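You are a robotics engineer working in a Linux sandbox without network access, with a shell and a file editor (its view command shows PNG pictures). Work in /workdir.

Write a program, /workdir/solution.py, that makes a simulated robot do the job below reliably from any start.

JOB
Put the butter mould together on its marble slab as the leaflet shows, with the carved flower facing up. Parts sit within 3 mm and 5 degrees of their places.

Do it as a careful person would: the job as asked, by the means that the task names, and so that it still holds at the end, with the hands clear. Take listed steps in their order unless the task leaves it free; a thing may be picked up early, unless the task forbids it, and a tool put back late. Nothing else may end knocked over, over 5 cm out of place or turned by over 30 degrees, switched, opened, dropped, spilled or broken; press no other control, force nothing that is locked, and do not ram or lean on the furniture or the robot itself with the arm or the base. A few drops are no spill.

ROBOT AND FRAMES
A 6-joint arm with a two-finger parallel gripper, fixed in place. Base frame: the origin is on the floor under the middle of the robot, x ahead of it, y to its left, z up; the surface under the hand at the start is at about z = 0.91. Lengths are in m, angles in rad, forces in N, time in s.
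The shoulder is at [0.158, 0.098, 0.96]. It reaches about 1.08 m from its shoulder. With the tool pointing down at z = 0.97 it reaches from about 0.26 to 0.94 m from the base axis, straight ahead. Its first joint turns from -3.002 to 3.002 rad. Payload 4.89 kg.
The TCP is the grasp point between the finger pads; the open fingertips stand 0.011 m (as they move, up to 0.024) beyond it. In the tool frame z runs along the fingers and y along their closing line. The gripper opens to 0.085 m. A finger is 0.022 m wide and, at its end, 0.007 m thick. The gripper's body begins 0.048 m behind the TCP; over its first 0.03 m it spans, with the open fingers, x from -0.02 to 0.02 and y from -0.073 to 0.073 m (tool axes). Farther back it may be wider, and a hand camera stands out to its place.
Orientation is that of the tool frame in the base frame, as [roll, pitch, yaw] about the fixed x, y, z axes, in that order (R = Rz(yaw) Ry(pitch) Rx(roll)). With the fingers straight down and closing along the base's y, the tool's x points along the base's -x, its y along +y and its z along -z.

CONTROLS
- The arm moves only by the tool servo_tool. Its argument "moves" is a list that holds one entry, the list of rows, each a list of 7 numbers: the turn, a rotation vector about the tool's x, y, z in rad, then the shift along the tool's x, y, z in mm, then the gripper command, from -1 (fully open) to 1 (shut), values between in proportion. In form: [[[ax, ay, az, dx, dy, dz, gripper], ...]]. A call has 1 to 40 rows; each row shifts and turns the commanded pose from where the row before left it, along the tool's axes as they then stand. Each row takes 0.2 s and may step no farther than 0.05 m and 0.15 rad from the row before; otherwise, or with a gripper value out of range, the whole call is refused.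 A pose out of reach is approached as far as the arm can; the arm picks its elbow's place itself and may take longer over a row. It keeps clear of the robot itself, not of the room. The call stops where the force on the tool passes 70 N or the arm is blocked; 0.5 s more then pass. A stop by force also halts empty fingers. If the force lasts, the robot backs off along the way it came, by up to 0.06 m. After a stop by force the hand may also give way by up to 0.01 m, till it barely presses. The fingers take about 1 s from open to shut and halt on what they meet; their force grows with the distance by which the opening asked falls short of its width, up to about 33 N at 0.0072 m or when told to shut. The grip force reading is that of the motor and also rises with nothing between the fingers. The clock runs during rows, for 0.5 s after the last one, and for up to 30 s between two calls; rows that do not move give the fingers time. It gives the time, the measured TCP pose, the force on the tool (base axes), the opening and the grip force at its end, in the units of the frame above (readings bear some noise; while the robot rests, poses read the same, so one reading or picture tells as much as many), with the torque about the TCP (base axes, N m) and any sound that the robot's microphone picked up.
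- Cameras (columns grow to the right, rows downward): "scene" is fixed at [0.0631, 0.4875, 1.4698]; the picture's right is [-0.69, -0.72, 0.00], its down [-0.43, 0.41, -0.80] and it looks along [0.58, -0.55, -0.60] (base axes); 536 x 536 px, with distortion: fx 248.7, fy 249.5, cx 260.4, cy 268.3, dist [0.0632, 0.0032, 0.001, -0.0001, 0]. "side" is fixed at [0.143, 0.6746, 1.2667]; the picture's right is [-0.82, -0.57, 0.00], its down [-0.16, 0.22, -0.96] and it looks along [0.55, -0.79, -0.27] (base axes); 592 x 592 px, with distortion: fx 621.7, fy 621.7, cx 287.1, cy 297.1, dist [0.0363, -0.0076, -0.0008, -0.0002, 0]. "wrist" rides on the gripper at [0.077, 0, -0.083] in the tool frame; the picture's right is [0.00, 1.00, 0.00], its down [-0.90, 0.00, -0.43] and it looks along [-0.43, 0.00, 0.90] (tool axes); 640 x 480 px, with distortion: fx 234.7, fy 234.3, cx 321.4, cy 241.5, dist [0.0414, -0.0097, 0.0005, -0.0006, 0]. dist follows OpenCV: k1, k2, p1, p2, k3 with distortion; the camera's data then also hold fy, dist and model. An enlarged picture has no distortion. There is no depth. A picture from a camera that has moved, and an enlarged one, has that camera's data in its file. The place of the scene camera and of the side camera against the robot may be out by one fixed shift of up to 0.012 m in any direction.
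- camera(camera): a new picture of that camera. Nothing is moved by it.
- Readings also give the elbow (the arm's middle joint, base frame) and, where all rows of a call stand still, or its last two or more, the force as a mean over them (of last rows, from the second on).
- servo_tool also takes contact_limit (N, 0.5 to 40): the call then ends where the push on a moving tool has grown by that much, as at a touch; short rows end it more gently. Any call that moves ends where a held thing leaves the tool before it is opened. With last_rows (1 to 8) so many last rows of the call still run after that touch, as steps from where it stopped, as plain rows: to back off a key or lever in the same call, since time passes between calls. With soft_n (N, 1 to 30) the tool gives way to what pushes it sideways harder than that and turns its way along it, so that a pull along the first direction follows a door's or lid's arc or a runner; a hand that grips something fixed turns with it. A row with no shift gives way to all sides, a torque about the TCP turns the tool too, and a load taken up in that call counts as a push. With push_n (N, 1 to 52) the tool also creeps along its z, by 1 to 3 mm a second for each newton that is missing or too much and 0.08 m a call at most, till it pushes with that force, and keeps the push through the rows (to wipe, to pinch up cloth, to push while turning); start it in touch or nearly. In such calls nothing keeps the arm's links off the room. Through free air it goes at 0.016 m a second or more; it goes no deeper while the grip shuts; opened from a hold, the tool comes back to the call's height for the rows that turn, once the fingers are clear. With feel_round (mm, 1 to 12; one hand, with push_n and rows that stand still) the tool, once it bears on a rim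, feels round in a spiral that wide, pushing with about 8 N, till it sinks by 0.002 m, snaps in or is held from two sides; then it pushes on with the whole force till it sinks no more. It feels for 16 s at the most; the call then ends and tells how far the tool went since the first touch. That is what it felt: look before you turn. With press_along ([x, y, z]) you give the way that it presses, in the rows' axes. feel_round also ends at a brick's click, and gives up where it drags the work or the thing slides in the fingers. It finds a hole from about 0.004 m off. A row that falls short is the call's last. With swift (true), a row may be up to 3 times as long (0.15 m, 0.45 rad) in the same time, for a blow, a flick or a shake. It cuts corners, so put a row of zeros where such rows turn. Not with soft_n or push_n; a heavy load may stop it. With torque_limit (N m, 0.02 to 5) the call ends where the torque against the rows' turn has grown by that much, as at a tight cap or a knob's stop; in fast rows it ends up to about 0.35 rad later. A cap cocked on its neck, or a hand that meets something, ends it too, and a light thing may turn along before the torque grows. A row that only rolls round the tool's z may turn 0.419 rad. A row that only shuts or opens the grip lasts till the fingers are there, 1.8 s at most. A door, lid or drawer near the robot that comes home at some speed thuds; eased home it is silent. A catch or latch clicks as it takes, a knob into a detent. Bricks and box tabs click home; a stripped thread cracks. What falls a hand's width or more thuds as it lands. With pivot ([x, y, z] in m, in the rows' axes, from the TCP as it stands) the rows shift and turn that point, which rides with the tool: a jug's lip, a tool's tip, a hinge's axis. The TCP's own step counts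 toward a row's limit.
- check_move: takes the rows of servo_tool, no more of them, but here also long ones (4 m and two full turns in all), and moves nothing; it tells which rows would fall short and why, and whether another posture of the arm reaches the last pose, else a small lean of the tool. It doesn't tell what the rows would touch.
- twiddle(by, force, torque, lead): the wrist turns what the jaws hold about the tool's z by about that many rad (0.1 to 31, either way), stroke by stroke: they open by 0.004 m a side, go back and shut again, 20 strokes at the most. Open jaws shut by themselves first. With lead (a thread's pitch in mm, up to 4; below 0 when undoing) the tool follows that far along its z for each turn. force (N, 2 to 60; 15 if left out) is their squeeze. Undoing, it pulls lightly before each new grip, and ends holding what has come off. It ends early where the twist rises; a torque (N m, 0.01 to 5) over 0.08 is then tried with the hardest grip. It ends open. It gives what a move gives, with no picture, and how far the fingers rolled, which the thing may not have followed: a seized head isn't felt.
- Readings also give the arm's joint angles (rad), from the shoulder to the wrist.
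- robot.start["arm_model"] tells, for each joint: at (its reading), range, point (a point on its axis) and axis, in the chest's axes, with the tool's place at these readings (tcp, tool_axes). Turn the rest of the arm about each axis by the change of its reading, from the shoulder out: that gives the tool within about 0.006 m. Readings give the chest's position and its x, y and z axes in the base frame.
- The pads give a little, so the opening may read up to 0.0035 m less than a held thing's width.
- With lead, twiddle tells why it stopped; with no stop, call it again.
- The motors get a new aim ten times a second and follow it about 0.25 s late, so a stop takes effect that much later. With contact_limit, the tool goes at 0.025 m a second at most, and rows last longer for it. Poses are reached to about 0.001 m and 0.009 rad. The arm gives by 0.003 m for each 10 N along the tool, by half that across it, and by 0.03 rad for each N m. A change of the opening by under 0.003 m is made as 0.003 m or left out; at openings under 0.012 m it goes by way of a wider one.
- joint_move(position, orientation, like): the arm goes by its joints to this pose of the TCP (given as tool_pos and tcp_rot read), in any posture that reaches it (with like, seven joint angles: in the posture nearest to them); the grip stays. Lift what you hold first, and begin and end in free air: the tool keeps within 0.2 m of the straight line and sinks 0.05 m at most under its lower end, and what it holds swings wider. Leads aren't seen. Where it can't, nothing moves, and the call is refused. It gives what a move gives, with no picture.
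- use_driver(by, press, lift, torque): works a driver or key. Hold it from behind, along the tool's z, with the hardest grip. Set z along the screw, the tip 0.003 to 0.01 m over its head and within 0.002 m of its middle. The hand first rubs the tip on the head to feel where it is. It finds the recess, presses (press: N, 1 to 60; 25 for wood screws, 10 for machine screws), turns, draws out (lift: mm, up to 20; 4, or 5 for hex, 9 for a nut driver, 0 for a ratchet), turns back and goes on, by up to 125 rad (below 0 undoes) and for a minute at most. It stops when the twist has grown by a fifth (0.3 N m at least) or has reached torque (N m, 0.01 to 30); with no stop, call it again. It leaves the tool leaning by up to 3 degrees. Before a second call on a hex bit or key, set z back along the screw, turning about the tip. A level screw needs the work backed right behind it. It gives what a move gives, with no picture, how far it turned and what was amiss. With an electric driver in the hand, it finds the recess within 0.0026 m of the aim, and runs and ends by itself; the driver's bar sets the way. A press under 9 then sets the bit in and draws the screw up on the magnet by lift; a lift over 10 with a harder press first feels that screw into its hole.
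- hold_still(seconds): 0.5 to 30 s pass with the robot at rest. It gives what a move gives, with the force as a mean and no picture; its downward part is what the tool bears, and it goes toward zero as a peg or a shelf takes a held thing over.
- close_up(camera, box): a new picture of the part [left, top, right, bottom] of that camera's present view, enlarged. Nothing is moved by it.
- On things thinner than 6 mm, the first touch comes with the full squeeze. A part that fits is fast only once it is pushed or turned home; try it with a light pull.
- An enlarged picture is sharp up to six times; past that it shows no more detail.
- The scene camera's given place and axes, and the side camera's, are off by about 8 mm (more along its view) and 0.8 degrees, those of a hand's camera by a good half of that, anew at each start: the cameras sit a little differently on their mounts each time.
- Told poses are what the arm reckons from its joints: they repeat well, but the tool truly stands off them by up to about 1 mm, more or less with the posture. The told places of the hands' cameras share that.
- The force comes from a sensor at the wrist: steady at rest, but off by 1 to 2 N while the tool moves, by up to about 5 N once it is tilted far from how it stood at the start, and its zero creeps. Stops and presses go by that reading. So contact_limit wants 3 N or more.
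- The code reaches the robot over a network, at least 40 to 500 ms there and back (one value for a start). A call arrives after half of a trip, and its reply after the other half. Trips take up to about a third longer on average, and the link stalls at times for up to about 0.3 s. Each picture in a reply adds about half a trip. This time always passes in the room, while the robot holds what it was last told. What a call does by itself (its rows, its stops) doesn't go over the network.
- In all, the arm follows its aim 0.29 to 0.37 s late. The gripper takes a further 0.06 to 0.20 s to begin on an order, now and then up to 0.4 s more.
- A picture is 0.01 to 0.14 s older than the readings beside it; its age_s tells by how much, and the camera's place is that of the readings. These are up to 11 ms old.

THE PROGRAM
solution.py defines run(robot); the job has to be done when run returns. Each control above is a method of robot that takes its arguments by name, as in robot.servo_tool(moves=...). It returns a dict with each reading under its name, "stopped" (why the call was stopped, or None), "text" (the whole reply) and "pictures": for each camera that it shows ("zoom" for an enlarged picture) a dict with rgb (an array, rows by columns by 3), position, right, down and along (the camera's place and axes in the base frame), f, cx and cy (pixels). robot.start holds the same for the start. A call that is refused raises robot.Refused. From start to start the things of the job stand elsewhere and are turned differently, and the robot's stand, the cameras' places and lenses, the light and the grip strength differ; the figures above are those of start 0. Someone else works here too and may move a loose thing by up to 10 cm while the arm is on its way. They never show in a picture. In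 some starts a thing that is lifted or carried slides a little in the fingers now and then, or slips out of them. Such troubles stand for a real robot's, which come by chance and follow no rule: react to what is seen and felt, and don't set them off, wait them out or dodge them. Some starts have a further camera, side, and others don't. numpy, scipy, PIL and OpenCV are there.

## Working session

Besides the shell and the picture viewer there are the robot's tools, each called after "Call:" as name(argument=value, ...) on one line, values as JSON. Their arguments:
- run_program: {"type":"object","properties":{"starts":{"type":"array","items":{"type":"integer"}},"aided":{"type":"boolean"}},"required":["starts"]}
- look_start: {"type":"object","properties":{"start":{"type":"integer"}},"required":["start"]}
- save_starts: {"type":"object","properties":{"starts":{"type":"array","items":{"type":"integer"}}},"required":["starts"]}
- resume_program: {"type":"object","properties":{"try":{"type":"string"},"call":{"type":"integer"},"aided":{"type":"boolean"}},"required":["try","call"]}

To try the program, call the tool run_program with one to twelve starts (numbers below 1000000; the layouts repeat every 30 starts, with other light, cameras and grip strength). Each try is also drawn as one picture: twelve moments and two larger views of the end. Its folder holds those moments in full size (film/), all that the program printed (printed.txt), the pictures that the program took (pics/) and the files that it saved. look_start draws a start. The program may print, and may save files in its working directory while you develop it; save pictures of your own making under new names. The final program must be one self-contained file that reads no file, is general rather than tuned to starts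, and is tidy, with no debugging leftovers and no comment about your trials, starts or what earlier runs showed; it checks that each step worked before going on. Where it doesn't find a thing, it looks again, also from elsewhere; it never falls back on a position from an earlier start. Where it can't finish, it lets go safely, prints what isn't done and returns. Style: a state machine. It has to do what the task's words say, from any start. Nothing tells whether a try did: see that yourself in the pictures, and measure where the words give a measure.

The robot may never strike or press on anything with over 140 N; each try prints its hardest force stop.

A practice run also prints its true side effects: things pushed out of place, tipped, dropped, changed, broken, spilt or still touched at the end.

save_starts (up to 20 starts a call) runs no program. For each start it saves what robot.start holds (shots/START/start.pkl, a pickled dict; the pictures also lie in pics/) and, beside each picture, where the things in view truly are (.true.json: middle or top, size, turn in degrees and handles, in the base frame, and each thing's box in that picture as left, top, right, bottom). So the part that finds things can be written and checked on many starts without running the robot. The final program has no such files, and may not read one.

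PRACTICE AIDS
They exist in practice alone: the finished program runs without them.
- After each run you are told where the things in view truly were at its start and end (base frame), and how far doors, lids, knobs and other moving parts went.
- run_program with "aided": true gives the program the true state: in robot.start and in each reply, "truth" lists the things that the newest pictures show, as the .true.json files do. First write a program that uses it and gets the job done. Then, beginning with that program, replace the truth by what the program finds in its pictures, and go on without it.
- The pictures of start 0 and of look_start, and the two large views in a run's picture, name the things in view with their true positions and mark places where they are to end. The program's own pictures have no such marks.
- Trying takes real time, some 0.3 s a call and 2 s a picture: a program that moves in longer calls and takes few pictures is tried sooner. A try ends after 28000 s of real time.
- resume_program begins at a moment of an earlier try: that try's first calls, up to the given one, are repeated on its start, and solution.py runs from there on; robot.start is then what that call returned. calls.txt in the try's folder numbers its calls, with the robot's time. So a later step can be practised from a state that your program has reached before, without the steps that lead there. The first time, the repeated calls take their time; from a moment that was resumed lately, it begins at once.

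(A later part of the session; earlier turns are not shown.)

```bash
cd /workdir && cat src/a_base.py src/b_shapes.py src/c_arm.py
```

```text
import collections
import contextlib
import functools
import itertools

import cv2
import numpy as np
from scipy import ndimage
from scipy.optimize import least_squares
from scipy.spatial.transform import Rotation

MM = 0.001
DEG = np.pi / 180
X, Y, Z = np.eye(3)
inv = np.linalg.inv
norm = np.linalg.norm


# ---------------------------------------------------------------- poses (4 x 4 matrices)

def pose(place=(0, 0, 0), axes=np.eye(3)):
    T = np.eye(4)
    T[:3, :3], T[:3, 3] = axes, place
    return T


def shift(vector):
    return pose(vector)


def turn(vector):
    return pose(axes=cv2.Rodrigues(np.asarray(vector, float))[0])


def about(point, rotation):
    return shift(point) @ turn(rotation) @ shift(-np.asarray(point))


def from_six(six):
    return shift(six[:3]) @ turn(six[3:6])


def to_six(T):
    return np.r_[T[:3, 3], Rotation.from_matrix(T[:3, :3]).as_rotvec()]


def apply(T, points):
    return points @ T[:3, :3].T + T[:3, 3]


def apart(A, B):
    """Distance and angle between two poses."""
    six = to_six(inv(A) @ B)
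    return norm(six[:3]), norm(six[3:])


def blend(A, B, share):
    return A @ from_six(share * to_six(inv(A) @ B))


DOWN = turn(np.pi * Y)


# ---------------------------------------------------------------- shapes

def mirrored(box, *axes):
    """A box (x from, x to, y from, y to, z from, z to, in mm) and its mirror images."""
    boxes = [np.array(box, float).reshape(3, 2)]
    for axis in axes:
        boxes += [b * (1 - 2 * np.eye(3)[axis])[:, None] for b in boxes]
    return [b.ravel() for b in boxes]


class Shape:
    """A union of boxes, with points along its outer edges. Round bits get boxes, but no sharp edges."""

    def __init__(self, boxes, round_bits=(), spacing=2, rounding=0.8):
        self.rounding = rounding * MM
        corners = np.array([*boxes, *round_bits], float).reshape(-1, 3, 2) * MM
        self.low, self.high = corners.min(2), corners.max(2)
        self.size = self.high.max(0) - self.low.min(0)
        self.middle = (self.high.max(0) + self.low.min(0)) / 2
        rows = []
        for index, (low, high) in enumerate(zip(self.low, self.high)):
            for along, a, b in ((X, Y, Z), (Y, Z, X), (Z, X, Y)):
                count = max(2, round((high - low) @ along / (spacing * MM)))
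                shares = (np.arange(count)[:, None] + 0.5) / count - 0.5
                for u, v in ((a, b), (a, -b), (-a, b), (-a, -b)):
                    points = (low + high) / 2 + (high - low) * (shares * along + (u + v) / 2)
                    outer = np.all([self.distance(points + 1e-5 * d) > 0 for d in (u - v, v - u, u + v)], 0)
                    rows += [np.r_[p, along, u, v, index < len(boxes)] for p in points[outer]]
        rows = np.array(rows)
        self.skin = rows[:, :3]
        self.points, self.tangents, self.faces_a, self.faces_b = np.split(rows[rows[:, 12] > 0, :12], 4, 1)

    def distance(self, points):
        """Signed distance from the shape."""
        gap = np.maximum(self.low - points[:, None], points[:, None] - self.high)
        return (norm(np.maximum(gap, 0), axis=2) + np.minimum(gap.max(2), 0)).min(1)

    def hides(self, points, eye):
        ray = (eye - points + 1e-12)[:, None]
        a, b = (self.low - points[:, None]) / ray, (self.high - points[:, None]) / ray
        enter, leave = np.minimum(a, b).max(2), np.maximum(a, b).min(2)
        return ((enter < leave) & (leave > 0) & (enter < 1)).any(1)


def fingertip(opening):
    """How far the fingertips stand beyond the TCP."""
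    return np.sqrt(0.0575 ** 2 - (opening / 2 - 0.0057) ** 2) - 0.033


@functools.lru_cache(None)
def gripper(opening_mm):
    """The hand in the tool frame."""
    half, tip = opening_mm / 2, fingertip(opening_mm * MM) / MM
    boxes = [(-19.5, 19.5, -22, 22, -62, -48), (-19.5, 19.5, -43, 43, -100, -62), (-38, 38, -38, 38, -290, -100),
             (-55, -30, -16, 16, -122, -82), (38, 98, -15, 15, -128, -83)]
    boxes += mirrored((-11, 11, half, half + 7, tip - 6, tip), 1)
    boxes += mirrored((-11, 11, half, half + 13.5, tip - 37, tip - 6), 1)
    boxes += mirrored((-14, 14, half + 1, half + 31, tip - 55, tip - 37), 1)
    links = (((half + 8, tip - 52), (13, -70)), ((half + 26, tip - 55), (58 + half / 10, -64 - half / 2)))
    for start, end in links:
        for y, z in np.linspace(start, end, 4):
            boxes += mirrored((-19.5, 19.5, y - 7, y + 7, z - 7, z + 7), 1)
    return Shape(boxes, spacing=7)


GROOVE = 12
SLAB = Shape([(-95, 95, -65, 65, -28, -GROOVE), (-49.5, 49.5, -25.5, 25.5, -GROOVE, 0),
              *mirrored((-95, 95, 38.5, 65, -GROOVE, 0), 1), *mirrored((68.5, 95, -38.5, 38.5, -GROOVE, 0), 0),
              *mirrored((60.5, 68.5, -25.5, 25.5, -GROOVE, 0), 0)], mirrored((27, 33, -3, 3, 0, 8), 0), rounding=0)
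BLOCK = Shape([(-49, 49, -25, 25, 0, 18)])
LONG_WALL = Shape([(-68, 68, -1, 6, 0, 66), (-49.5, 49.5, -6, -1, 0, 66), *mirrored((60.5, 68, -6, -1, 0, 66), 0),
                   (-45, 45, 6, 11, 46, 50)])
SHORT_WALL = Shape([(-30.5, 30.5, -5, 5, 0, 66)])
COLLAR = Shape([*mirrored((-81, 81, 39, 51, 0, 16), 1), *mirrored((69, 81, -39, 39, 0, 16), 0)])
PRESSER = Shape([(-48.5, 48.5, -24.5, 24.5, 0, 12)], [(-9, 9, -9, 9, 12, 60), (-17, 17, -17, 17, 60, 84)])
LEAFLET = Shape([(0, 120, -165, 165, 0, 305)], spacing=100)  # with the space behind it


# ---------------------------------------------------------------- the arm

class Trouble(Exception):
    """A step did not work out; the state machine decides how to go on."""


class Kinematics:
    """The arm's joints, from the model that the robot gives."""

    MARGINS = np.array([0.1, 0.1, 0.3, 0.15, 0.1, 0.1])

    def __init__(self, start):
        model = start["arm_model"]
        self.used = norm(model["axis"], axis=1) > 0.5
        self.axes, self.points, self.zero, self.limits = (
            np.array(model[key])[self.used] for key in ("axis", "point", "at", "range"))
        self.chest = pose(start["chest position"], np.transpose(start["chest axes"]))
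        self.tool = pose(model["tcp"], Rotation.from_matrix(np.transpose(model["tool_axes"])).as_matrix())
        self.spare_shoulder(True)

    def spare_shoulder(self, near):
        """Limits the first joint so that the shoulder does not swing into the edge of a counter that is near."""
        self.limits[0, 0] = (-0.92 if near else -np.pi / 2) - self.MARGINS[0]

    def forward(self, joints):
        """The tool's pose, and each joint's axis and a point on it."""
        T, axes, points = self.chest, [], []
        for axis, point, angle in zip(self.axes, self.points, joints - self.zero):
            axes.append(T[:3, :3] @ axis)
            points.append(apply(T, point))
            T = T @ shift(point) @ turn(axis * angle) @ shift(-point)
        return T @ self.tool, np.array(axes), np.array(points)

    def solve(self, goal, joints, care=1.0):
        """Joint angles for a tool pose, well inside their ranges, or None."""
        joints = joints.copy()
        for _ in range(40):
            T, axes, points = self.forward(joints)
            error = np.r_[goal[:3, 3] - T[:3, 3], to_six(goal @ inv(T))[3:]]
            if norm(error) < 2e-4:
                joints[-1] = (joints[-1] + np.pi) % (2 * np.pi) - np.pi
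                room = np.minimum(joints - self.limits[:, 0], self.limits[:, 1] - joints)
                return joints if (room > care * self.MARGINS).all() and np.sin(joints[4]) > care * 0.35 else None
            J = np.c_[np.cross(axes, T[:3, 3] - points), axes].T
            step = np.linalg.solve(J.T @ J + 1e-4 * np.eye(6), J.T @ error)
            joints += step / max(1, np.abs(step[:-1]).max() / 0.3)
            joints[2] = max(joints[2], 0.15)  # the elbow stays up
        return None


class Arm:
    """Moves the tool along lists of poses and keeps the newest readings."""

    def __init__(self, robot):
        self.robot = robot
        self.kinematics = Kinematics(robot.start)
        self.note(robot.start)
        self.aim = self.pose
        self.opening = self.width

    def note(self, reply):
        self.reply = reply
        self.pose = pose(reply["tool_pos"], Rotation.from_euler("xyz", reply["tcp_rot"]).as_matrix())
        self.joints = np.array(reply["joint angles"])[self.kinematics.used]
        self.width = reply["width"]
        self.force = np.array(reply.get("mean force", reply["wrist_force"]))

    def follow(self, poses, **options):
        """Runs one row for each pose; tells whether all of them ran."""
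        grip = float(np.clip(1 - 2 * self.opening / 0.085, -1, 1))
        for first in range(0, len(poses), 40):
            rows = []
            for T in poses[first:first + 40]:
                six = to_six(inv(self.aim) @ T)
                rows.append([*six[3:].tolist(), *(six[:3] / MM).tolist(), grip])
                self.aim = T
            self.note(self.robot.servo_tool(moves=[rows], **options))
            if self.reply["stopped"] or "out of reach" in self.reply["text"]:
                self.aim = self.pose
                return False
        self.aim = blend(self.aim, self.pose, 0.4)
        return True

    @staticmethod
    def line(start, goal, step):
        distance, angle = apart(start, goal)
        count = int(max(distance / step, angle / 0.12)) + 1
        return [blend(start, goal, (k + 1) / count) for k in range(count)]

    def slide(self, goal, step=0.02, **options):
        return self.follow(self.line(self.aim, goal, step) + [goal], **options)

    def sweep(self, start, start_joints, goal, goal_joints, step):
        """Poses on the way that the joints take, drawn to a straight line where the arm reaches that."""
        distance = norm(goal[:3, 3] - start[:3, 3])
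        count = int(1.3 * max(distance / step, np.abs(goal_joints - start_joints).sum() / 0.2)) + 2
        shares = np.linspace(0, 1, count + 1)
        shares = 0.5 * shares + 0.25 * (1 - np.cos(np.pi * shares))
        joints = start_joints + shares[:, None] * (goal_joints - start_joints)
        curved = [self.kinematics.forward(angles)[0] for angles in joints]
        first, last = inv(curved[0]) @ start, inv(curved[-1]) @ goal
        curved = [T @ blend(first, last, s) for s, T in zip(shares, curved)]
        straight = [pose((1 - s) * start[:3, 3] + s * goal[:3, 3], T[:3, :3]) for s, T in zip(shares, curved)]
        reached = all(self.kinematics.solve(T, angles, 0.6) is not None for T, angles in zip(straight[1:], joints[1:]))
        return (straight if reached else curved)[1:]

    def path(self, corners, step):
        """Poses from the present aim through some corners, or None if one of these is out of reach."""
        poses, joints = [self.aim], self.joints
        for corner in corners:
            reached = self.kinematics.solve(corner, joints, 0.7)
            if reached is None:
                return None
            if max(apart(poses[-1], corner)) > 1e-3:
                poses += self.sweep(poses[-1], joints, corner, reached, step)
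            joints = reached
        return poses[1:] + [corners[-1]]

    def swing(self, corners, step=0.04):
        poses = [self.aim]
        for T in self.path(corners, step):
            poses += self.line(poses[-1], T, 0.045)
        return self.follow(poses[1:])

    def set_fingers(self, opening, rows=3):
        self.opening = opening
        self.follow([self.aim] * rows)
```

```bash
cd /workdir && cat src/d_vision.py
```

```text
# ---------------------------------------------------------------- pictures and pose fitting

COUNTER = 0.91
BOARD, RAILS = 10 * MM, 27 * MM  # tops of the boards, and of the rails that hide a standing wall's foot
WHITE = 210.0
Fit = collections.namedtuple("Fit", "pose share evidence")


def camera_pose(picture):
    axes = np.transpose([picture["right"], picture["down"], picture["along"]])
    return pose(picture["position"], Rotation.from_matrix(axes).as_matrix())


class Mount:
    """Where the hand camera sits on the tool, as told and how far it truly is off that, and its white."""

    def __init__(self, told):
        self.told, self.error, self.white = told, np.eye(4), np.full(3, WHITE)

    def balance(self, views):
        colours = np.concatenate([view.rgb[::2, ::2][view.free[::2, ::2] > 0] for view in views])
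        bright = whiteness(colours) > np.percentile(whiteness(colours), 99)
        self.white = self.white * np.median(colours[bright], 0) / WHITE


class View:
    """A picture of the hand camera without distortion, with a mask of what the hand leaves free."""

    def __init__(self, picture, mount, width):
        self.mount, self.told = mount, camera_pose(picture)
        self.focal = np.array([picture["f"], picture.get("fy", picture["f"])])
        self.centre = np.array([picture["cx"], picture["cy"]])
        rgb = (picture["rgb"] * (WHITE / mount.white)).astype(np.float32)
        valid = np.ones(rgb.shape[:2], np.float32)
        if "dist" in picture:
            K = np.vstack([np.c_[np.diag(self.focal), self.centre], Z])
            rgb, valid = (cv2.undistort(image, K, np.array(picture["dist"], float)) for image in (rgb, valid))
        self.rgb = cv2.GaussianBlur(rgb, (0, 0), 0.7)
        hand = self.cover(gripper(round(width / MM)), self.tool)
        self.free = cv2.erode(((valid > 0.99) & ~hand).astype(np.uint8), np.ones((5, 5), np.uint8))

    @property
    def pose(self):
        return self.told @ self.mount.error

    @property
    def tool(self):
        return self.told @ inv(self.mount.told)

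    def cover(self, shape, T):
        """The pixels that a shape takes up."""
        mask = np.zeros(self.rgb.shape[:2], np.uint8)
        for low, high in zip(shape.low, shape.high):
            corners = apply(inv(self.pose) @ T, np.array(list(itertools.product(*zip(low, high)))))
            if corners[:, 2].min() > 0.01:
                cv2.fillConvexPoly(mask, cv2.convexHull(self.pixels(corners).astype(np.int32)), 1)
        return mask > 0

    def pixels(self, points):
        """Pixels of points in the camera's frame."""
        return points[..., :2] / np.maximum(points[..., 2:], 0.005) * self.focal + self.centre

    def project(self, points):
        return self.pixels(apply(inv(self.pose), points))

    @staticmethod
    def sample(image, pixels):
        pixels = np.atleast_3d(pixels).astype(np.float32) if pixels.ndim == 3 else pixels[None].astype(np.float32)
        return cv2.remap(image, pixels[..., 0], pixels[..., 1], cv2.INTER_LINEAR)


def ramp(values, low, high):
    return np.clip((values - low) / (high - low), 0, 1)


def woodiness(rgb):
    return rgb[..., 0] + 0.3 * rgb[..., 1] - 1.3 * rgb[..., 2]


def whiteness(rgb):
    return rgb.min(-1)


class Edges:
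    """Where a shape's edges show in a picture, looked for near where a pose puts them."""

    def __init__(self, view, shape, T, reach, others=(), rough=False):
        self.view, self.count = view, 0
        to_camera, eye = inv(view.pose) @ T, apply(inv(T), view.pose[:3, 3])
        outward = shape.faces_a + shape.faces_b
        rays = eye - shape.points
        outline = (rays * shape.faces_a).sum(1) * (rays * shape.faces_b).sum(1) < 0
        if shape is SLAB:
            outline |= shape.points[:, 2] > -1e-6
        seen = ~shape.hides(shape.points + 1e-4 * outward, eye) & (outline | (not rough))
        if shape in (LONG_WALL, SHORT_WALL) and apply(T, shape.middle)[2] > COUNTER + RAILS:
            seen &= apply(T, shape.points)[:, 2] > COUNTER + RAILS
        for other, place in others:
            between = inv(place) @ T
            seen[seen] = ~other.hides(apply(between, (shape.points + 3e-4 * outward)[seen]), apply(between, eye))
        bulge = np.where(outline[:, None], np.cross(shape.tangents, rays), outward)
        bulge *= (np.sign((bulge * outward).sum(1)) / (norm(bulge, axis=1) + 1e-12))[:, None]
        points = shape.points + shape.rounding * (bulge - outward)
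        pixels = view.pixels(apply(to_camera, points))
        along = view.pixels(apply(to_camera, points + 1e-4 * shape.tangents)) - pixels
        length = norm(along, axis=1) + 1e-12
        along /= length[:, None]
        normals = np.c_[-along[:, 1], along[:, 0]]
        out = view.pixels(apply(to_camera, points + 1e-4 * outward)) - pixels
        normals *= np.where((out * normals).sum(1) < 0, -1, 1)[:, None]
        self.scale = view.focal[0] / norm(eye - shape.middle)
        reach = max(2.0, reach * self.scale)
        for side in (-2, 2):
            seen &= view.sample(view.free, pixels + side * normals)[0] > 0
        self.points, self.outline = points[seen], outline[seen]
        self.normals, pixels, along = normals[seen], pixels[seen], along[seen]
        self.dense = np.minimum(length[seen] * 2 * MM / 1e-4 / 3, 1)
        self.count = len(self.points)
        if not self.count:
            return
        steps = np.arange(-np.ceil(reach) - 1, np.ceil(reach) + 1.1, 0.5)
        across = pixels[:, None] + self.normals[:, None] * steps[None, :, None]
        colours = np.mean([view.sample(view.rgb, across + k * along[:, None]) for k in (-1.5, 0, 1.5)], 0)
        tone = whiteness(colours) if shape is SLAB else woodiness(colours)
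        falling = tone[:, :-2] - tone[:, 2:]
        slope = falling if rough else norm(colours[:, 2:] - colours[:, :-2], axis=2)
        slope = slope * (view.sample(view.free, across)[:, 1:-1] > 0)
        steps, rows = steps[2:-2], np.arange(self.count)
        peaks = np.where((slope[:, 1:-1] >= slope[:, :-2]) & (slope[:, 1:-1] >= slope[:, 2:]), slope[:, 1:-1], 0)
        best = np.argmax(peaks * np.exp(-0.5 * (steps / reach) ** 2), 1)
        before, at, after = (slope[rows, best + k] for k in range(3))
        self.offsets = steps[best] + 0.25 * (before - after) / np.minimum(before - 2 * at + after, -1e-6)
        self.strength = peaks[rows, best]
        self.offsets[self.strength <= 0] = 0
        self.falling = falling[rows, best + 1]
        self.found = pixels + self.normals * self.offsets[:, None]
        self.weights = self.dense * np.clip((self.strength - 3) / 15, 0, 1) * np.where(self.outline, 1, 0.3)

    def misses(self, T):
        """Pixel distances between the edges found and those of a pose."""
        return ((self.view.project(apply(T, self.points)) - self.found) * self.normals).sum(1)

    def hits(self, T):
        """Whether each edge shows where a pose puts it."""
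        plain = np.where(self.outline & (self.falling > 3), 1, ramp(self.strength, 6, 16))
        return plain * (np.abs(self.misses(T)) < max(1.2, 0.9 * MM * self.scale))


def descend(groups, misses, size, spread, softness):
    """Robust least squares for a few numbers with a normal prior around zero."""
    weights = np.concatenate([g.weights for g in groups])
    x = np.zeros(size)
    for _ in range(6):
        r = misses(x)
        J = np.transpose([(misses(x + 1e-6 * e) - r) / 1e-6 for e in np.eye(size)])
        w = weights / (1 + (r / softness) ** 2) / (4 * softness) ** 2
        x -= np.linalg.solve(J.T @ (J * w[:, None]) + np.diag(spread[0] ** -2.0),
                             J.T @ (w * r) + (x + spread[1]) / spread[0] ** 2)
    return x


def fit(shape, guess, views, spread, reach=6 * MM, others=(), frame=None):
    """The pose near a guess that best explains the pictures, and the share of its outline that shows there.

    spread: how far the guess may be off, as shift and turn in a frame (by default the base's axes).
    """
    frame = shift(apply(guess, shape.middle)) if frame is None else frame
    six = np.zeros(6)

    def moved(x):
        return frame @ from_six(x) @ inv(frame) @ guess

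    reaches = [reach]
    while reaches[-1] > 1.5 * MM:
        reaches.append(0.6 * reaches[-1])
    for reach in reaches + [1 * MM]:
        groups = [Edges(view, shape, moved(six), reach, others, rough=reach > 1.5 * MM) for view in views]
        groups = [g for g in groups if g.count]
        if not groups:
            return Fit(guess, 0.0, 0.0)
        softness = np.concatenate([np.full(g.count, max(0.5, reach * g.scale / 4)) for g in groups])
        six += descend(groups, lambda x: np.concatenate([g.misses(moved(six + x)) for g in groups]), 6,
                       (np.array(spread), six), softness)
    T = moved(six)
    hit, dense, outline = (np.concatenate(column) for column in zip(*((g.hits(T), g.dense, g.outline) for g in groups)))
    return Fit(T, (dense * outline) @ hit / (dense @ outline + 10), dense @ (hit - 0.4))


def settle(view, shape, held, pads):
    """A held part's pose in the tool frame after sinking and swinging between the pads, told by its cross edges."""
    edges = Edges(view, shape, view.tool @ held, MM)
    across = np.abs(edges.normals[:, 1]) > 0.9
    if not across.any():
        return held
    change = view.rgb[:-4] - view.rgb[4:]
    plain, fading = ramp(norm(change, axis=2), 3, 12), ramp(woodiness(change), 3, 12)
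    images = [ndimage.maximum_filter(np.pad(image, ((2, 2), (0, 0))), (3, 1)) * view.free
              for image in (plain, (plain + fading) / 2, (plain + ramp(-woodiness(change), 3, 12)) / 2)]
    kinds = np.where(edges.outline, np.where(edges.normals[:, 1] > 0, 1, 2), 0)[across]
    slides = np.array(list(itertools.product(np.arange(0, 10.1, 0.5), np.arange(-30, 30.1, 0.5))))
    poses = [shift(-sink * MM * view.tool[2, :3] * (1 - Y)) @ about(pads, swing * DEG * Y) @ held for sink, swing in slides]
    pixels = view.project(np.array([apply(view.tool @ T, edges.points[across]) for T in poses]))
    scores = np.choose(kinds, [view.sample(image, pixels) for image in images]).mean(1)
    size = norm(slides, axis=1)
    best = np.argmax(scores - 0.06 * np.minimum(size, 2.5) - 0.004 * size)
    return poses[best] if size[best] > 1.2 else held


def calibrate(mount, slab, views):
    """Finds the camera's error and the slab's pose from pictures of the slab from several sides."""
    loose = [0.02] * 3 + [0.05] * 3
    seen = [inv(view.pose) @ fit(SLAB, slab, [view], loose, 14 * MM).pose for view in views]
    lever = np.repeat([1, 0.1], 3) / MM

    def misfit(x):
        return np.concatenate([lever * to_six(inv(slab @ from_six(x[6:])) @ view.told @ from_six(x[:6]) @ T)
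                               for view, T in zip(views, seen)] + [x[:6] * np.repeat([20, 10], 3)])

    result = least_squares(misfit, np.r_[to_six(mount.error), np.zeros(6)], loss="soft_l1", f_scale=0.3, x_scale=MM)
    mount.error = from_six(result.x[:6])
    return slab @ from_six(result.x[6:]), np.abs(result.fun).max() * MM
```

```bash
cd /workdir && cat src/e_find.py
```

```text
# ---------------------------------------------------------------- finding things on the counter

CELL = 2 * MM
GRID = np.stack(np.meshgrid(np.arange(0.24, 1.1, CELL), np.arange(-0.6, 0.56, CELL), 0, indexing="ij"), -1)[:, :, 0]
UP_X, UP_Y, UP_Z = turn(-np.pi / 2 * Y), turn(-np.pi / 2 * X), np.eye(4)


def marble(rgb):
    return ramp(whiteness(rgb) / WHITE, 0.55, 0.8)


def pale(rgb):
    red, green, blue = cv2.split(rgb)
    return ramp((green - blue) / WHITE, 0.08, 0.18) * ramp(green / (red + 1), 0.7, 0.79)


def brown(rgb):
    red, green, blue = cv2.split(rgb)
    return ramp((green - blue) / WHITE, 0.06, 0.11) * ramp(green / (red + 1), 0.8, 0.75)


LOOKS = {SLAB: (marble, [UP_Z]), BLOCK: (brown, [UP_Z, UP_Y, UP_X]), COLLAR: (brown, [UP_Z]), PRESSER: (pale, [UP_Z]),
         LONG_WALL: (pale, [UP_Z, UP_Y, UP_X]), SHORT_WALL: (pale, [UP_Z, UP_Y, UP_X]), LEAFLET: (pale, [])}


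def from_above(views, images, offset):
    """For each cell of the shifted grid: the sum of what the images show there, and how many show it."""
    total = count = 0
    for view, image in zip(views, images):
        pixels = view.project(GRID + offset)
        seen = view.sample(view.free, pixels)
        total, count = total + view.sample(image, pixels) * seen, count + seen
    return total, count


def standing(shape, rotation):
    """A shape turned, with its middle over the origin and its foot at height zero."""
    T = rotation @ shift(-shape.middle)
    return shift(-apply(T, shape.skin)[:, 2].min() * Z) @ T


def candidates(shape, views, floors):
    """Rough poses at which the pictures agree on a top face of the shape's outline and colour, best first."""
    colour, rests = LOOKS[shape]
    images, found = [colour(view.rgb) for view in views], []
    for rest in (standing(shape, rotation) for rotation in rests):
        top = apply(rest, shape.points)[:, 2].max()
        half = int(norm(apply(rest, shape.points)[:, :2], axis=1).max() / CELL) + 5
        patch = np.mgrid[-half:half + 1, -half:half + 1, :1].reshape(3, -1).T * CELL + (top - MM) * Z
        face = (shape.distance(apply(inv(rest), patch)) < 0).reshape(2 * half + 1, -1)
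        ring = ndimage.binary_dilation(face, iterations=4) & ~ndimage.binary_dilation(face)
        kernel = (face / face.sum() - ring / ring.sum()).astype(np.float32)
        angles = np.arange(0, 180, 5)
        kernels = [cv2.warpAffine(kernel, cv2.getRotationMatrix2D((half, half), float(a), 1), kernel.shape)
                   for a in angles]
        for floor in floors:
            total, count = from_above(views, images, (floor + top) * Z)
            layer = ((total / (count + 0.3)) ** 2).astype(np.float32)
            scores = np.array([cv2.filter2D(layer, -1, k) for k in kernels])
            best = scores.max(0)
            for i, j in np.argwhere((best == ndimage.maximum_filter(best, 11)) & (best > 0.15)):
                yaw = angles[scores[:, i, j].argmax()] * DEG
                found.append((best[i, j], shift(GRID[i, j] + floor * Z) @ turn(yaw * Z) @ rest))
    return [T for _, T in sorted(found, key=lambda item: -item[0])]


def tumbled(shape, views, others):
    """Rough poses, tilted any way, in which a shape fills a space that the pictures show in its colour, best first."""
    colour, step, sums = LOOKS[shape][0], 2 * CELL, 0
    cells = GRID[::2, ::2, None] + (COUNTER + np.arange(0, 0.16, step))[:, None] * Z
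    for view in views:
        mask = view.free * ~np.any([view.cover(other, T) & (LOOKS[other][0] is colour) for other, T in others], 0)
        image = np.float32(np.dstack([colour(view.rgb) * mask, mask]))
        sums += view.sample(image, view.project(cells.reshape(len(cells), -1, 3)))
    space = ndimage.gaussian_filter(((sums[..., 0] / (sums[..., 1] + 0.7)) ** 2).reshape(cells.shape[:3]), 0.6)
    lattice = np.mgrid[-14:15, -14:15, -14:15].reshape(3, -1).T * 7 * MM
    depth, random = shape.distance(lattice + shape.middle), np.random.default_rng(0)
    inside, around = (random.choice(lattice[mask], 120) for mask in (depth < -MM, np.abs(depth - 9 * MM) < 4 * MM))

    def score(places, turns):
        points = np.vstack([inside, around]) @ turns.inv().as_matrix() + places[:, None]
        values = ndimage.map_coordinates(space, np.moveaxis((points - cells[0, 0, 0]) / step, 2, 0), order=0)
        return values[:, :120].mean(1) - values[:, 120:].mean(1)

    chances = np.maximum(space - ndimage.uniform_filter(space, 9), 1e-9).ravel().astype(float) ** 2
    turns = Rotation.from_quat(random.normal(size=(12000, 4)))
    places = random.choice(cells.reshape(-1, 3), 12000, p=chances / chances.sum()) - turns.apply(random.choice(inside, 12000))
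    scores = score(places, turns)
    for count, size in zip(np.geomspace(2500, 200, 60), np.geomspace(1, 0.12, 60)):
        kept = np.argsort(-scores)[:int(count)]
        places, turns, scores = places[kept], turns[kept], scores[kept]
        moved = places + random.normal(0, size * 8 * MM, places.shape)
        turned = Rotation.from_rotvec(random.normal(0, size * 0.25, places.shape)) * turns
        trials = score(moved, turned)
        better = (trials > scores)[:, None]
        places, scores = np.where(better, moved, places), np.maximum(trials, scores)
        turns = Rotation.from_quat(np.where(better, turned.as_quat(), turns.as_quat()))
    found = []
    for k in np.argsort(-scores):
        T = pose(places[k], turns[k].as_matrix()) @ shift(-shape.middle)
        if all(shape.distance(apply(inv(other) @ T, shape.skin[::9])).max() > 5 * MM for other in found):
            found.append(T)
            yield T


LOOKALIKES = {LONG_WALL: [about(0.033 * Z, np.pi * axis) for axis in (X, Y, Z)],
              SHORT_WALL: [about(0.033 * Z, np.pi / 2 * Y)]}
ROUGH = [0.01] * 3 + [0.15] * 3


def identify(shape, guess, views, others, reach):
    """Like fit, but also tries poses that look much alike, and sets a nearly level pose level."""
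    def best_of(fits):
        return max(fits, key=lambda f: f.evidence - 70 * (shape is LONG_WALL and f.pose[2, 2] < -0.7))

    best = fit(shape, guess, views, ROUGH, reach, others)
    if best.share < 0.85:
        middle = apply(best.pose, shape.middle)
        jolts = [np.eye(4), shift(6 * MM * Z), shift(-6 * MM * Z), *(about(middle, 0.15 * axis) for axis in (X, -X, Y, -Y))]
        best = best_of([best] + [fit(shape, jolt @ best.pose, views, ROUGH, 5 * MM, others) for jolt in jolts])
    best = best_of([best] + [fit(shape, best.pose @ T, views, ROUGH, 5 * MM, others) for T in LOOKALIKES.get(shape, [])])
    tilt = np.cross(best.pose[:3, :3] @ up_axis(best.pose), Z)
    if norm(tilt) < 3 * DEG:
        level = about(apply(best.pose, shape.middle), tilt) @ best.pose
        return fit(shape, level, views, ROUGH[:3] + [1e-4, 1e-4, 0.1], 2 * MM, others)
    return best


def flower_sign(T, views):
    """Above zero where the block's upper face shows the flower's dark petals, below zero where it is plain."""
    ring = np.array([[np.cos(a), np.sin(a), 0] for a in np.arange(8) * np.pi / 4])
    sign = 0
    for view in views:
        if apply(inv(T), view.pose[:3, 3])[2] > 0.06:
            petals, wood = (np.median(view.sample(view.rgb, view.project(apply(T, (radius * ring + 18 * Z) * MM)))[..., 0])
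                            for radius in (10.5, 17))
            sign += 0.72 - petals / wood
    return sign


def up_axis(T):
    """A thing's own axis that points up."""
    axis = np.abs(T[2, :3]).argmax()
    return np.eye(3)[axis] * np.sign(T[2, axis])


def gap(shape, T, other, place):
    """The distance between two shapes; below zero they overlap."""
    between = inv(place) @ T
    if norm(apply(between, shape.middle) - other.middle) > (norm(shape.size) + norm(other.size)) / 2 + 0.03:
        return 0.03
    return min(other.distance(apply(between, shape.skin)).min(), shape.distance(apply(inv(between), other.skin)).min())


def search(shape, views, count, others, thorough=False):
    """The poses of up to so many things of a shape that stand clear of those already found.

    A thorough search also finds what has fallen: things that lie on others or lean against them.
    """
    def clear(T, things=others):
        return all(other.distance(apply(inv(place) @ T, core(shape))).min() > 0 for other, place in things)

    floors = COUNTER + np.array([0, 10, 20, 30, 45, 62, 82] if thorough else [0, 10]) * MM
    guesses = list(itertools.islice(filter(clear, candidates(shape, views, floors)), 8 * count))
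    if thorough:
        guesses += itertools.islice(filter(clear, tumbled(shape, views, others)), 30)
    found = []
    for best in sorted((fit(shape, T, views, ROUGH, 8 * MM, others) for T in guesses), key=lambda f: -f.share):
        if best.share > (0.45 if thorough or shape is SLAB else 0.68) and len(found) < count:
            if clear(best.pose, [*others, *found]):
                found.append((shape, identify(shape, best.pose, views, others, 4 * MM).pose))
    return [T for _, T in found]


def core(shape):
    """Points a little inside a shape's edges."""
    return shape.points - 4 * MM * (shape.faces_a + shape.faces_b)


def find_leaflet(views):
    """The pose at which the pictures agree on the print of a sheet that leans away from the robot."""
    lean, scores = turn(29.5 * DEG * Y), []
    prints = [np.clip(green - cv2.GaussianBlur(green, (0, 0), 4), -12, 12) for green in (v.rgb[..., 1] for v in views)]
    for length in np.arange(0.035, 0.27, 0.035):
        total, squares = (from_above(views, images, COUNTER * Z + length * lean[:3, 2])[0]
                          for images in (prints, np.square(prints)))
        scores.append(ndimage.uniform_filter(total ** 2 - squares, (1, 150)))
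    return shift(GRID.reshape(-1, 3)[np.median(scores, 0).argmax()] + COUNTER * Z) @ lean


def counter_wood(rgb):
    red, green, blue = cv2.split(rgb / WHITE)
    return (green < 0.85 * red) & (green - blue < 0.085) & (green < 0.5)


def counter_is_near(views):
    """Whether the counter's edge lies within the swing of the shoulder."""
    wood, count = from_above(views, [np.float32(counter_wood(view.rgb)) for view in views], COUNTER * Z)
    strip = (GRID[..., 0] < 0.3) & (np.abs(GRID[..., 1]) < 0.3) & (count > 0.5)
    return not strip.any() or np.mean(wood[strip] > 0.5) > 0.3


class Ground:
    """A map of the counter: where it is bare, where boards lie on it, and where tall things stand."""

    TOP = COUNTER + 0.23

    def __init__(self, views, things, leaflet):
        kinds = []
        for view in views:
            red, green, blue = cv2.split(view.rgb / WHITE)
            unknown = ~ndimage.binary_dilation(np.any([view.cover(*thing) for thing in things], 0), iterations=4)
            board, wood = (blue > 1.15 * red + 0.01) & (green < 0.55), counter_wood(view.rgb)
            other = self.closed(self.opened(unknown & ~board & ~wood & (green > 0.13), 3) & (view.free > 0), 33)
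            kinds.append(np.float32([unknown & wood & ~other, unknown & board, other, ~other, other]))
        wood, board, foot, low, other = (from_above(views, images, (COUNTER + level) * Z)[0]
                                         for images, level in zip(zip(*kinds), (0, 0, 0, 0.06, 0.06)))
        board = self.closed(self.opened(board > np.maximum(wood, 0.5), 5), 21)
        self.bare = self.opened(self.closed(wood > 0.5, 5) & ~board, 5)
        self.level = COUNTER + BOARD * ndimage.binary_dilation(board, iterations=2)
        self.leaflet = leaflet
        ahead, aside, _ = np.moveaxis(GRID - self.leaflet[:3, 3], 2, 0)
        tall = (foot > 2 * wood + 0.5) & (other > 2 * low) & ~board & np.maximum.accumulate(self.bare, 0)
        tall = self.opened(self.closed(tall, 7) & ((ahead < -0.045) | (np.abs(aside) > 0.165)), 21)
        self.room = (ndimage.distance_transform_edt(~tall) - ndimage.distance_transform_edt(tall)) * CELL - 10 * MM

    @staticmethod
    def closed(mask, size):
        return ndimage.minimum_filter(ndimage.maximum_filter(mask, size), size)

    @staticmethod
    def opened(mask, size):
        return ndimage.maximum_filter(ndimage.minimum_filter(mask, size), size)

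    @staticmethod
    def cells(points):
        index = np.round((points[:, :2] - GRID[0, 0, :2]) / CELL).astype(int)
        return tuple(np.clip(index, 0, np.array(GRID.shape[:2]) - 1).T)

    def height(self, points):
        return points[:, 2] - self.level[self.cells(points)]

    def distance(self, points):
        """How far points are from the tall things."""
        gaps = np.c_[self.room[self.cells(points)], points[:, 2] - self.TOP]
        upright = norm(np.maximum(gaps, 0), axis=1) + np.minimum(gaps.max(1), 0)
        return np.minimum(upright, LEAFLET.distance(apply(inv(self.leaflet), points)))
```

```bash
cd /workdir && cat src/f_plan.py src/x_debug.py
```

```text
# ---------------------------------------------------------------- grips and ways

Grip = collections.namedtuple("Grip", "tool width opening")
Place = collections.namedtuple("Place", "name shape pose entry home drop", defaults=[4 * MM, 0])
HALF_TURN = turn(np.pi * Z)
KNOB = 74 * Z  # the middle of the presser's knob, in mm
RELEASE = 7 * MM  # how much the fingers open to let go
HANDY = np.array([0.55, 0.05, COUNTER])  # the middle of the area that the arm reaches best

# The leaflet's order. Poses are in the slab's frame. Entry is the height over its place at which a part meets the
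# others, home the height below which no rim can stop it, and drop the height at which the fingers have to let go.
PLACES = [Place("flower block", BLOCK, np.eye(4), 8 * MM)]
PLACES += [Place("long wall", LONG_WALL, side @ shift([0, 32 * MM, -GROOVE * MM]), (18 + GROOVE) * MM)
           for side in (np.eye(4), HALF_TURN)]
PLACES += [Place("short wall", SHORT_WALL, side @ shift([55 * MM, 0, -GROOVE * MM]) @ turn(np.pi / 2 * Z), 66 * MM)
           for side in (np.eye(4), HALF_TURN)]
PLACES += [Place("collar", COLLAR, shift((50 - GROOVE) * MM * Z), 16 * MM, 14 * MM, 12 * MM),
           Place("presser", PRESSER, shift(18 * MM * Z), (48 - GROOVE) * MM, 20 * MM)]


class Part:
    """A thing on the counter, with the place in the mould that it has been seen to fill."""

    def __init__(self, shape, T):
        self.shape, self.pose, self.place = shape, T, None
        self.moves = 0  # how often it has been put aside

    def __iter__(self):
        return iter((self.shape, self.pose))

    @property
    def middle(self):
        return apply(self.pose, self.shape.middle)

    @property
    def up(self):
        return up_axis(self.pose)


def make_grip(tip, closing, approach, width, spare):
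    """A grip in a part's frame, from the point between the fingertips (mm, like width and spare)."""
    tcp = np.asarray(tip) * MM - approach * fingertip(width * MM)
    tool = pose(tcp, np.transpose([np.cross(closing, approach), closing, approach]))
    return Grip(tool, width * MM, min(width + spare, 85) * MM)


def upright_grips(shape, pitches=(0, 15, -15, 30, -30)):
    """Grips from above, the better ones first."""
    spots, width, spares = {
        BLOCK: ([(x, 0, 5) for x in (0, 15, -15, 28, -28)], 50, (16, 9)),
        LONG_WALL: ([(x, 0, 55.5) for x in (20, 0, 32, -20, -32)], 12, (16, 8)),
        SHORT_WALL: ([(0, 0, 44), (0, 0, 50)], 10, (16, 7)),
        COLLAR: ([(0, 45, 6), (0, -45, 6)], 12, (16, 8)),
        PRESSER: ([(0, 0, 62)], 35, (20,))}[shape]
    if shape is LONG_WALL and max(pitches) > 30:
        spots += [(56, 0, 55.5), (-56, 0, 55.5)]
    for pitch, spot, spare in itertools.product(np.array(pitches) * DEG, spots, spares):
        tip = spot + 11 * abs(np.sin(pitch)) * Z
        grip = make_grip(tip, -Y, -np.cos(pitch) * Z - np.sin(pitch) * X, width, spare)
        yield grip
        yield grip._replace(tool=about(shape.middle * Z, np.pi * Z) @ grip.tool)


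def turning_grips(shape, up, then, slants=(45, 35, 55)):
    """Slanted grips that hold a part both with one axis up and, after a quarter turn, with another."""
    body = shape.high[:2].max(0), shape.low[:2].min(0)
    middle, half = (body[0] + body[1]) / 2 / MM, (body[0] - body[1]) / 2 / MM
    closing = np.cross(up, then)
    width = round(2 * abs(half @ closing))
    for depth, inset, slant, spare, sign in itertools.product(
            (28, 20, 15, 12.5, 9.7, 7.7), (45, 25, 13), np.array(slants) * DEG, (18, 9), (1, -1)):
        approach = -np.cos(slant) * up - np.sin(slant) * then
        tip = middle + up * (abs(half @ up) - depth + 11 * np.sin(slant)) + then * (abs(half @ then) - inset)
        if shape is PRESSER and depth < 10 and inset < 20:
            yield make_grip(KNOB + depth * approach, sign * closing, approach, 35, spare)
        elif shape is not PRESSER and depth < 2 * abs(half @ up) - 2 and inset < abs(half @ then) and width < 76:
            yield make_grip(tip, sign * closing, approach, width, spare)


def next_up(part):
    """The axes that may point up after the next quarter turn of a part that has to be set upright."""
    if part.shape is SHORT_WALL:
        return [Z, -Z]
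    return [Z] if part.up[0] or part.shape is PRESSER else [X, -X]


class Planner:
    """Chooses poses and ways that the arm reaches and that keep clear of everything known."""

    LIFT = 0.08

    def __init__(self, arm):
        self.arm, self.ground, self.things = arm, None, []
        self.avoid = []  # tool poses at which the hand met something unseen

    def others(self, thing):
        return [other for other in self.things if other is not thing]

    def reach(self, tool, care=1.0):
        return self.arm.kinematics.solve(tool, self.arm.joints, care)

    def margin(self, shape, T, skip=None, room=4 * MM):
        """Above 1 where a shape has all the room that it should have, below 0 where it collides."""
        points = apply(T, shape.skin)
        margins = [self.ground.height(points).min() / (room / 2), self.ground.distance(points).min() / (15 * MM)]
        return min(margins + [gap(shape, T, *thing) / room for thing in self.others(skip)])

    def tool_margin(self, tool, opening, skip=None, room=4 * MM, care=1.0):
        """The margin of the hand and of the arm behind it."""
        joints = self.reach(tool, care)
        if joints is None:
            return -np.inf
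        _, axes, points = self.arm.kinematics.forward(joints)
        corners = [*points[2:5], points[5] - 0.1 * axes[5], points[5]]
        links = np.concatenate([np.linspace(a, b, 6) for a, b in zip(corners, corners[1:])])
        free = [self.ground.distance(links), self.ground.height(links)]
        free += [shape.distance(apply(inv(T), links)) for shape, T in self.others(skip)]
        return min((np.min(free) - 0.05) / (15 * MM), self.margin(gripper(round(opening / MM)), tool, skip, room))

    def lifts(self, tool):
        """Two tool poses on the way up from a grip; the upper lies nearer to the base where the arm needs that."""
        tops = [shift(self.LIFT * Z - pull * outward(tool[:3, 3])) @ tool for pull in (0, 0.015, 0.03, 0.05)]
        return shift(0.025 * Z) @ tool, next((top for top in tops if self.reach(top) is not None), tops[0])

    def grip_margin(self, part, grip, T, opening, enough):
        """The margin of a grip on a part at a pose, and on the way down to it."""
        tool = T @ grip.tool
        margin = self.tool_margin(tool, grip.width, part)
        if margin <= enough or any(norm((tool - T)[:2, 3]) < 0.02 and apart(tool, T)[1] < 0.2 for T in self.avoid):
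            return -np.inf
        low, top = self.lifts(tool)
        for stop in (tool, low, top):
            margin = min(margin, self.tool_margin(stop, opening, part))
            if margin <= enough:
                return margin
        if norm((top - low)[:2, 3]) > MM:
            margin = min(margin, *(self.margin(part.shape, blend(low, top, share) @ inv(grip.tool), part)
                                   for share in (0.3, 0.6, 1)))
        return margin

    def choose(self, part, options, least=0.3):
        """Of grips, each with some goals: the first pair that leaves room at both ends, else the roomiest, or None."""
        best, choice = least, None
        for grip, goals in options:
            if gap(gripper(round(grip.width / MM)), grip.tool, part.shape, np.eye(4)) < -0.8 * MM:
                continue
            taking = self.grip_margin(part, grip, part.pose, grip.opening, best)
            for goal in goals if taking > best else ():
                margin = min(taking, self.grip_margin(part, grip, goal, grip.width + RELEASE, best))
                if margin > best:
                    best, choice = margin, (grip, goal)
                if best >= min(taking, 1):
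                    break
            if best >= 1:
                break
        return choice

    def put_aside(self, part):
        """A grip and a pose on a free spot: turned towards upright where that can be done, else as the part lies."""
        goals = self.resting_poses(part, part.up)
        if part.up[2] == 1:
            return self.choose(part, ((grip, goals) for grip in upright_grips(part.shape, (0, 15, -15, 30, -30, 45, -45, 60, -60))))
        ways = [zip(turning_grips(part.shape, part.up, up), itertools.repeat(self.resting_poses(part, up)))
                for up in next_up(part)]
        shifts = ((grip, goals) for side in (X, -X, Y, -Y, Z, -Z) if not side @ part.up
                  for grip in turning_grips(part.shape, part.up, side, (0, 20)))
        return self.choose(part, itertools.chain(*zip(*ways)), 0.5) or self.choose(part, shifts)

    def free_spots(self, part):
        """Roomy spots of bare counter well within reach."""
        room = ndimage.distance_transform_edt(self.ground.bare)[::10, ::10] * CELL
        spots = GRID[::10, ::10].reshape(-1, 3) + COUNTER * Z
        clear = np.min([shape.distance(apply(inv(T), spots)) for shape, T in self.others(part)], 0)
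        room = np.min([room.ravel() + 0.02, clear, self.ground.distance(spots) - 0.02], 0)
        costs = norm(spots - part.middle, axis=1) + 4 * np.maximum(norm(spots - HANDY, axis=1) - 0.15, 0)
        costs += 40 * np.maximum(0.11 - room, 0)
        chosen = []
        for index in np.argsort(costs):
            if len(chosen) < 3 and room[index] > 0.07 and all(norm(spots[index] - spot) > 0.1 for spot in chosen):
                chosen.append(spots[index])
        return chosen

    def resting_poses(self, part, up):
        """Poses on free spots with an axis of the part pointing up, those that need the least turning first."""
        rest = standing(part.shape, pose(axes=Rotation.align_vectors([Z], [up])[0].as_matrix()))
        turned = sorted((turn(yaw * DEG * Z) @ rest for yaw in range(0, 360, 45)), key=lambda T: apart(T, part.pose)[1])
        poses = [shift(spot) @ T for spot in self.free_spots(part) for T in turned]
        return [T for T in poses if self.margin(part.shape, shift(5 * MM * Z) @ T, part) >= 1]

    def way(self, goal, load=None, held=None):
        """Corners of the lowest and shortest way to a tool pose that is free; else of the least cramped."""
        start, best, choice = self.arm.aim, np.inf, None
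        ways = [[goal]]
        for lift, pull in sorted(itertools.product((0, 0.04, 0.08, 0.14, 0.2), (0, 0.08, 0.18)), key=sum):
            level = max(start[2, 3], goal[2, 3]) + lift
            ways.append([shift((level - T[2, 3]) * Z - pull * outward(T[:3, 3]) * (norm(T[:2, 3]) > 0.55)) @ T
                         for T in (start, goal)] + [goal])
        for corners in ways:
            path = self.arm.path(corners, 0.03)
            cramp = 0 if path else np.inf
            for tool in itertools.takewhile(lambda _: cramp < best, path or []):
                margin = self.tool_margin(tool, self.arm.width, load, 12 * MM, 0.6)
                if load:
                    margin = min(margin, self.margin(load.shape, tool @ held, load, 12 * MM))
                cramp += max(0.8 - margin, 0) ** 2
            if cramp < best - 0.05:
                best, choice = cramp, corners
            if best < 0.05:
                break
        if choice is None:
            raise Trouble("no way leads there")
        return choice


def outward(point):
    return np.r_[point[:2] / norm(point[:2]), 0]


def leaning(place, yaw, lean):
    """A tool pose that points down, or leans away from the base."""
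    return shift(place) @ turn(lean * DEG * np.cross(outward(np.asarray(place)), Z)) @ turn(yaw * DEG * Z) @ DOWN

import pickle,time,sys
np.set_printoptions(precision=2,suppress=True,linewidth=200)
NAME={id(v):k for k,v in list(globals().items()) if isinstance(v,Shape)}
LOG=open('log.txt','w')
def log(*a): print(*a,file=LOG,flush=True)
def six(T):
    s=to_six(T); return np.r_[s[:3]/MM,s[3:]/DEG]
def draw(view,items):
    img=np.clip(view.rgb,0,255).astype(np.uint8)
    for shape,T in items:
        ok=~shape.hides(shape.points+1e-4*(shape.faces_a+shape.faces_b),apply(inv(T),view.pose[:3,3]))
        for u in view.project(apply(T,shape.points[ok])):
            if np.abs(u).max()<5000: cv2.circle(img,tuple(np.round(u*16).astype(int)),10,(0,255,0),-1,cv2.LINE_AA,4)
    return img
class Spy:
    def __init__(s,robot): s.r=robot;s.n=0;s.job=None;s.state='';s.pics=[]
    def __getattr__(s,n):
        f=getattr(s.r,n)
        if n in('start','Refused'): return f
        def g(**k):
            o=f(**k);s.n+=1;j=s.job
            if n in('camera','close_up'):
                s.pics.append(dict(n=s.n,state=s.state,pic=list(o['pictures'].values())[0],width=j.arm.width,tool=j.arm.pose,truth=o.get('truth')))
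            elif s.state in VERBOSE or o['stopped']:
                P=pose(o['tool_pos'],Rotation.from_euler('xyz',o['tcp_rot']).as_matrix());e='';F=np.array(o.get('mean force',o['wrist_force']));M=np.array(o['wrist_torque'])
                if j.held is not None and getattr(j,'seat',None) is not None and s.state not in('take',):
                    e=six(inv(j.seat)@P@j.held);F=j.seat[:3,:3].T@F;M=j.seat[:3,:3].T@M
                if s.state=='take' and j.held is None: e=six(inv(j.part.pose@j.grip.tool)@P)
                log('    #%d t%.0f'%(s.n,o['t']),len(k.get('moves',[[]])[0]),{a:b for a,b in k.items() if a not in('moves','press_along')} or '',e,'F',F.round(1),'M',M,'w%.1f'%(o['width']/MM),(o['stopped'] or '')[:60])
                if 'feel_round' in k: log('      ',o['text'][o['text'].find('the tool went'):][:200].replace('\n',' | '))
            return o
        return g
VERBOSE=('insert','take','set_down','recover')
_fit=fit
def fit(shape,guess,views,spread,reach=6*MM,others=(),frame=None):
    f=_fit(shape,guess,views,spread,reach,others,frame)
    if SPY.state not in('survey','inspect'):
        log('    fit #%d'%SPY.n,NAME[id(shape)],'%.2f'%f.share,six(inv(guess)@f.pose))
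        cv2.imwrite('fit_%03d_%s.jpg'%(SPY.n,NAME[id(shape)]),np.hstack([draw(v,[(shape,f.pose)]) for v in views])[...,::-1])
        FITS.append((SPY.n,NAME[id(shape)],guess,spread,reach,[(NAME[id(s)],T) for s,T in others],frame,f.pose))
    return f
FITS=[];PLANS=[]
_settle=settle
def settle(view,shape,held,pads):
    h=_settle(view,shape,held,pads)
    if h is not held: log('    SLID',six(inv(held)@h))
    return h
def wrap(name):
    f=getattr(Job,name)
    def g(self):
        SPY.state=name;log('%s #%d t%.0f'%(name,SPY.n,self.arm.reply['t']),NAME[id(self.part.shape)] if self.part and name!='choose' else '')
        if name=='plan': PLANS.append(dict(n=SPY.n,things=[(NAME[id(t.shape)],t.pose,next((k for k,p in enumerate(PLACES) if p is t.place),None)) for t in self.planner.things],part=self.planner.things.index(self.part),joints=self.arm.joints,aim=self.arm.aim,ground=self.planner.ground.__dict__))
        try: r=f(self)
        except Trouble as e: log('  TROUBLE',e);raise
        if name=='plan': log('   grip',six(self.grip.tool@inv(DOWN)),'%.0f'%(self.grip.opening/MM),'->',self.place.name if self.place else six(self.goal))
        if name=='inspect': log('   pose',self.part.middle/MM,self.part.up,'tilt %.1f'%(np.arccos(min(1,np.abs(self.part.pose[2,:3]).max()))/DEG))
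        if name=='survey': log('   found',[(NAME[id(t.shape)],(t.middle/MM).round().tolist(),t.up.tolist()) for t in self.planner.things if not t.place])
        if name=='check' and self.goal is not None: log('   result',six(inv(self.slab.pose@self.goal)@self.part.pose),bool(self.part.place))
        return r
    g.__name__=name;setattr(Job,name,g)
_identify=identify
def identify(shape,guess,views,others,reach):
    f=_identify(shape,guess,views,others,reach)
    if SPY.state=='inspect':
        log('    identify %.2f'%f.share,six(inv(guess)@f.pose))
        cv2.imwrite('fit_%03d_%s.jpg'%(SPY.n,NAME[id(shape)]),np.hstack([draw(v,[(shape,f.pose)]) for v in views])[...,::-1])
    return f
for _n in 'survey choose inspect plan take carry line_up insert release check recover finish set_down let_go press_home'.split():
    if hasattr(Job,_n): wrap(_n)
def run(robot):
    global SPY
    SPY=Spy(robot);job=Job(SPY);SPY.job=job
    try: job.run()
    finally:
        m=job.eye.mount
        pickle.dump(dict(pics=SPY.pics,fits=FITS,plans=PLANS,start={k:v for k,v in robot.start.items() if k!='pictures'},mount=(m.told,m.error,m.white)),open('data.pkl','wb'))
        print('troubles',job.troubles,'cpu %.0f'%time.process_time())
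```

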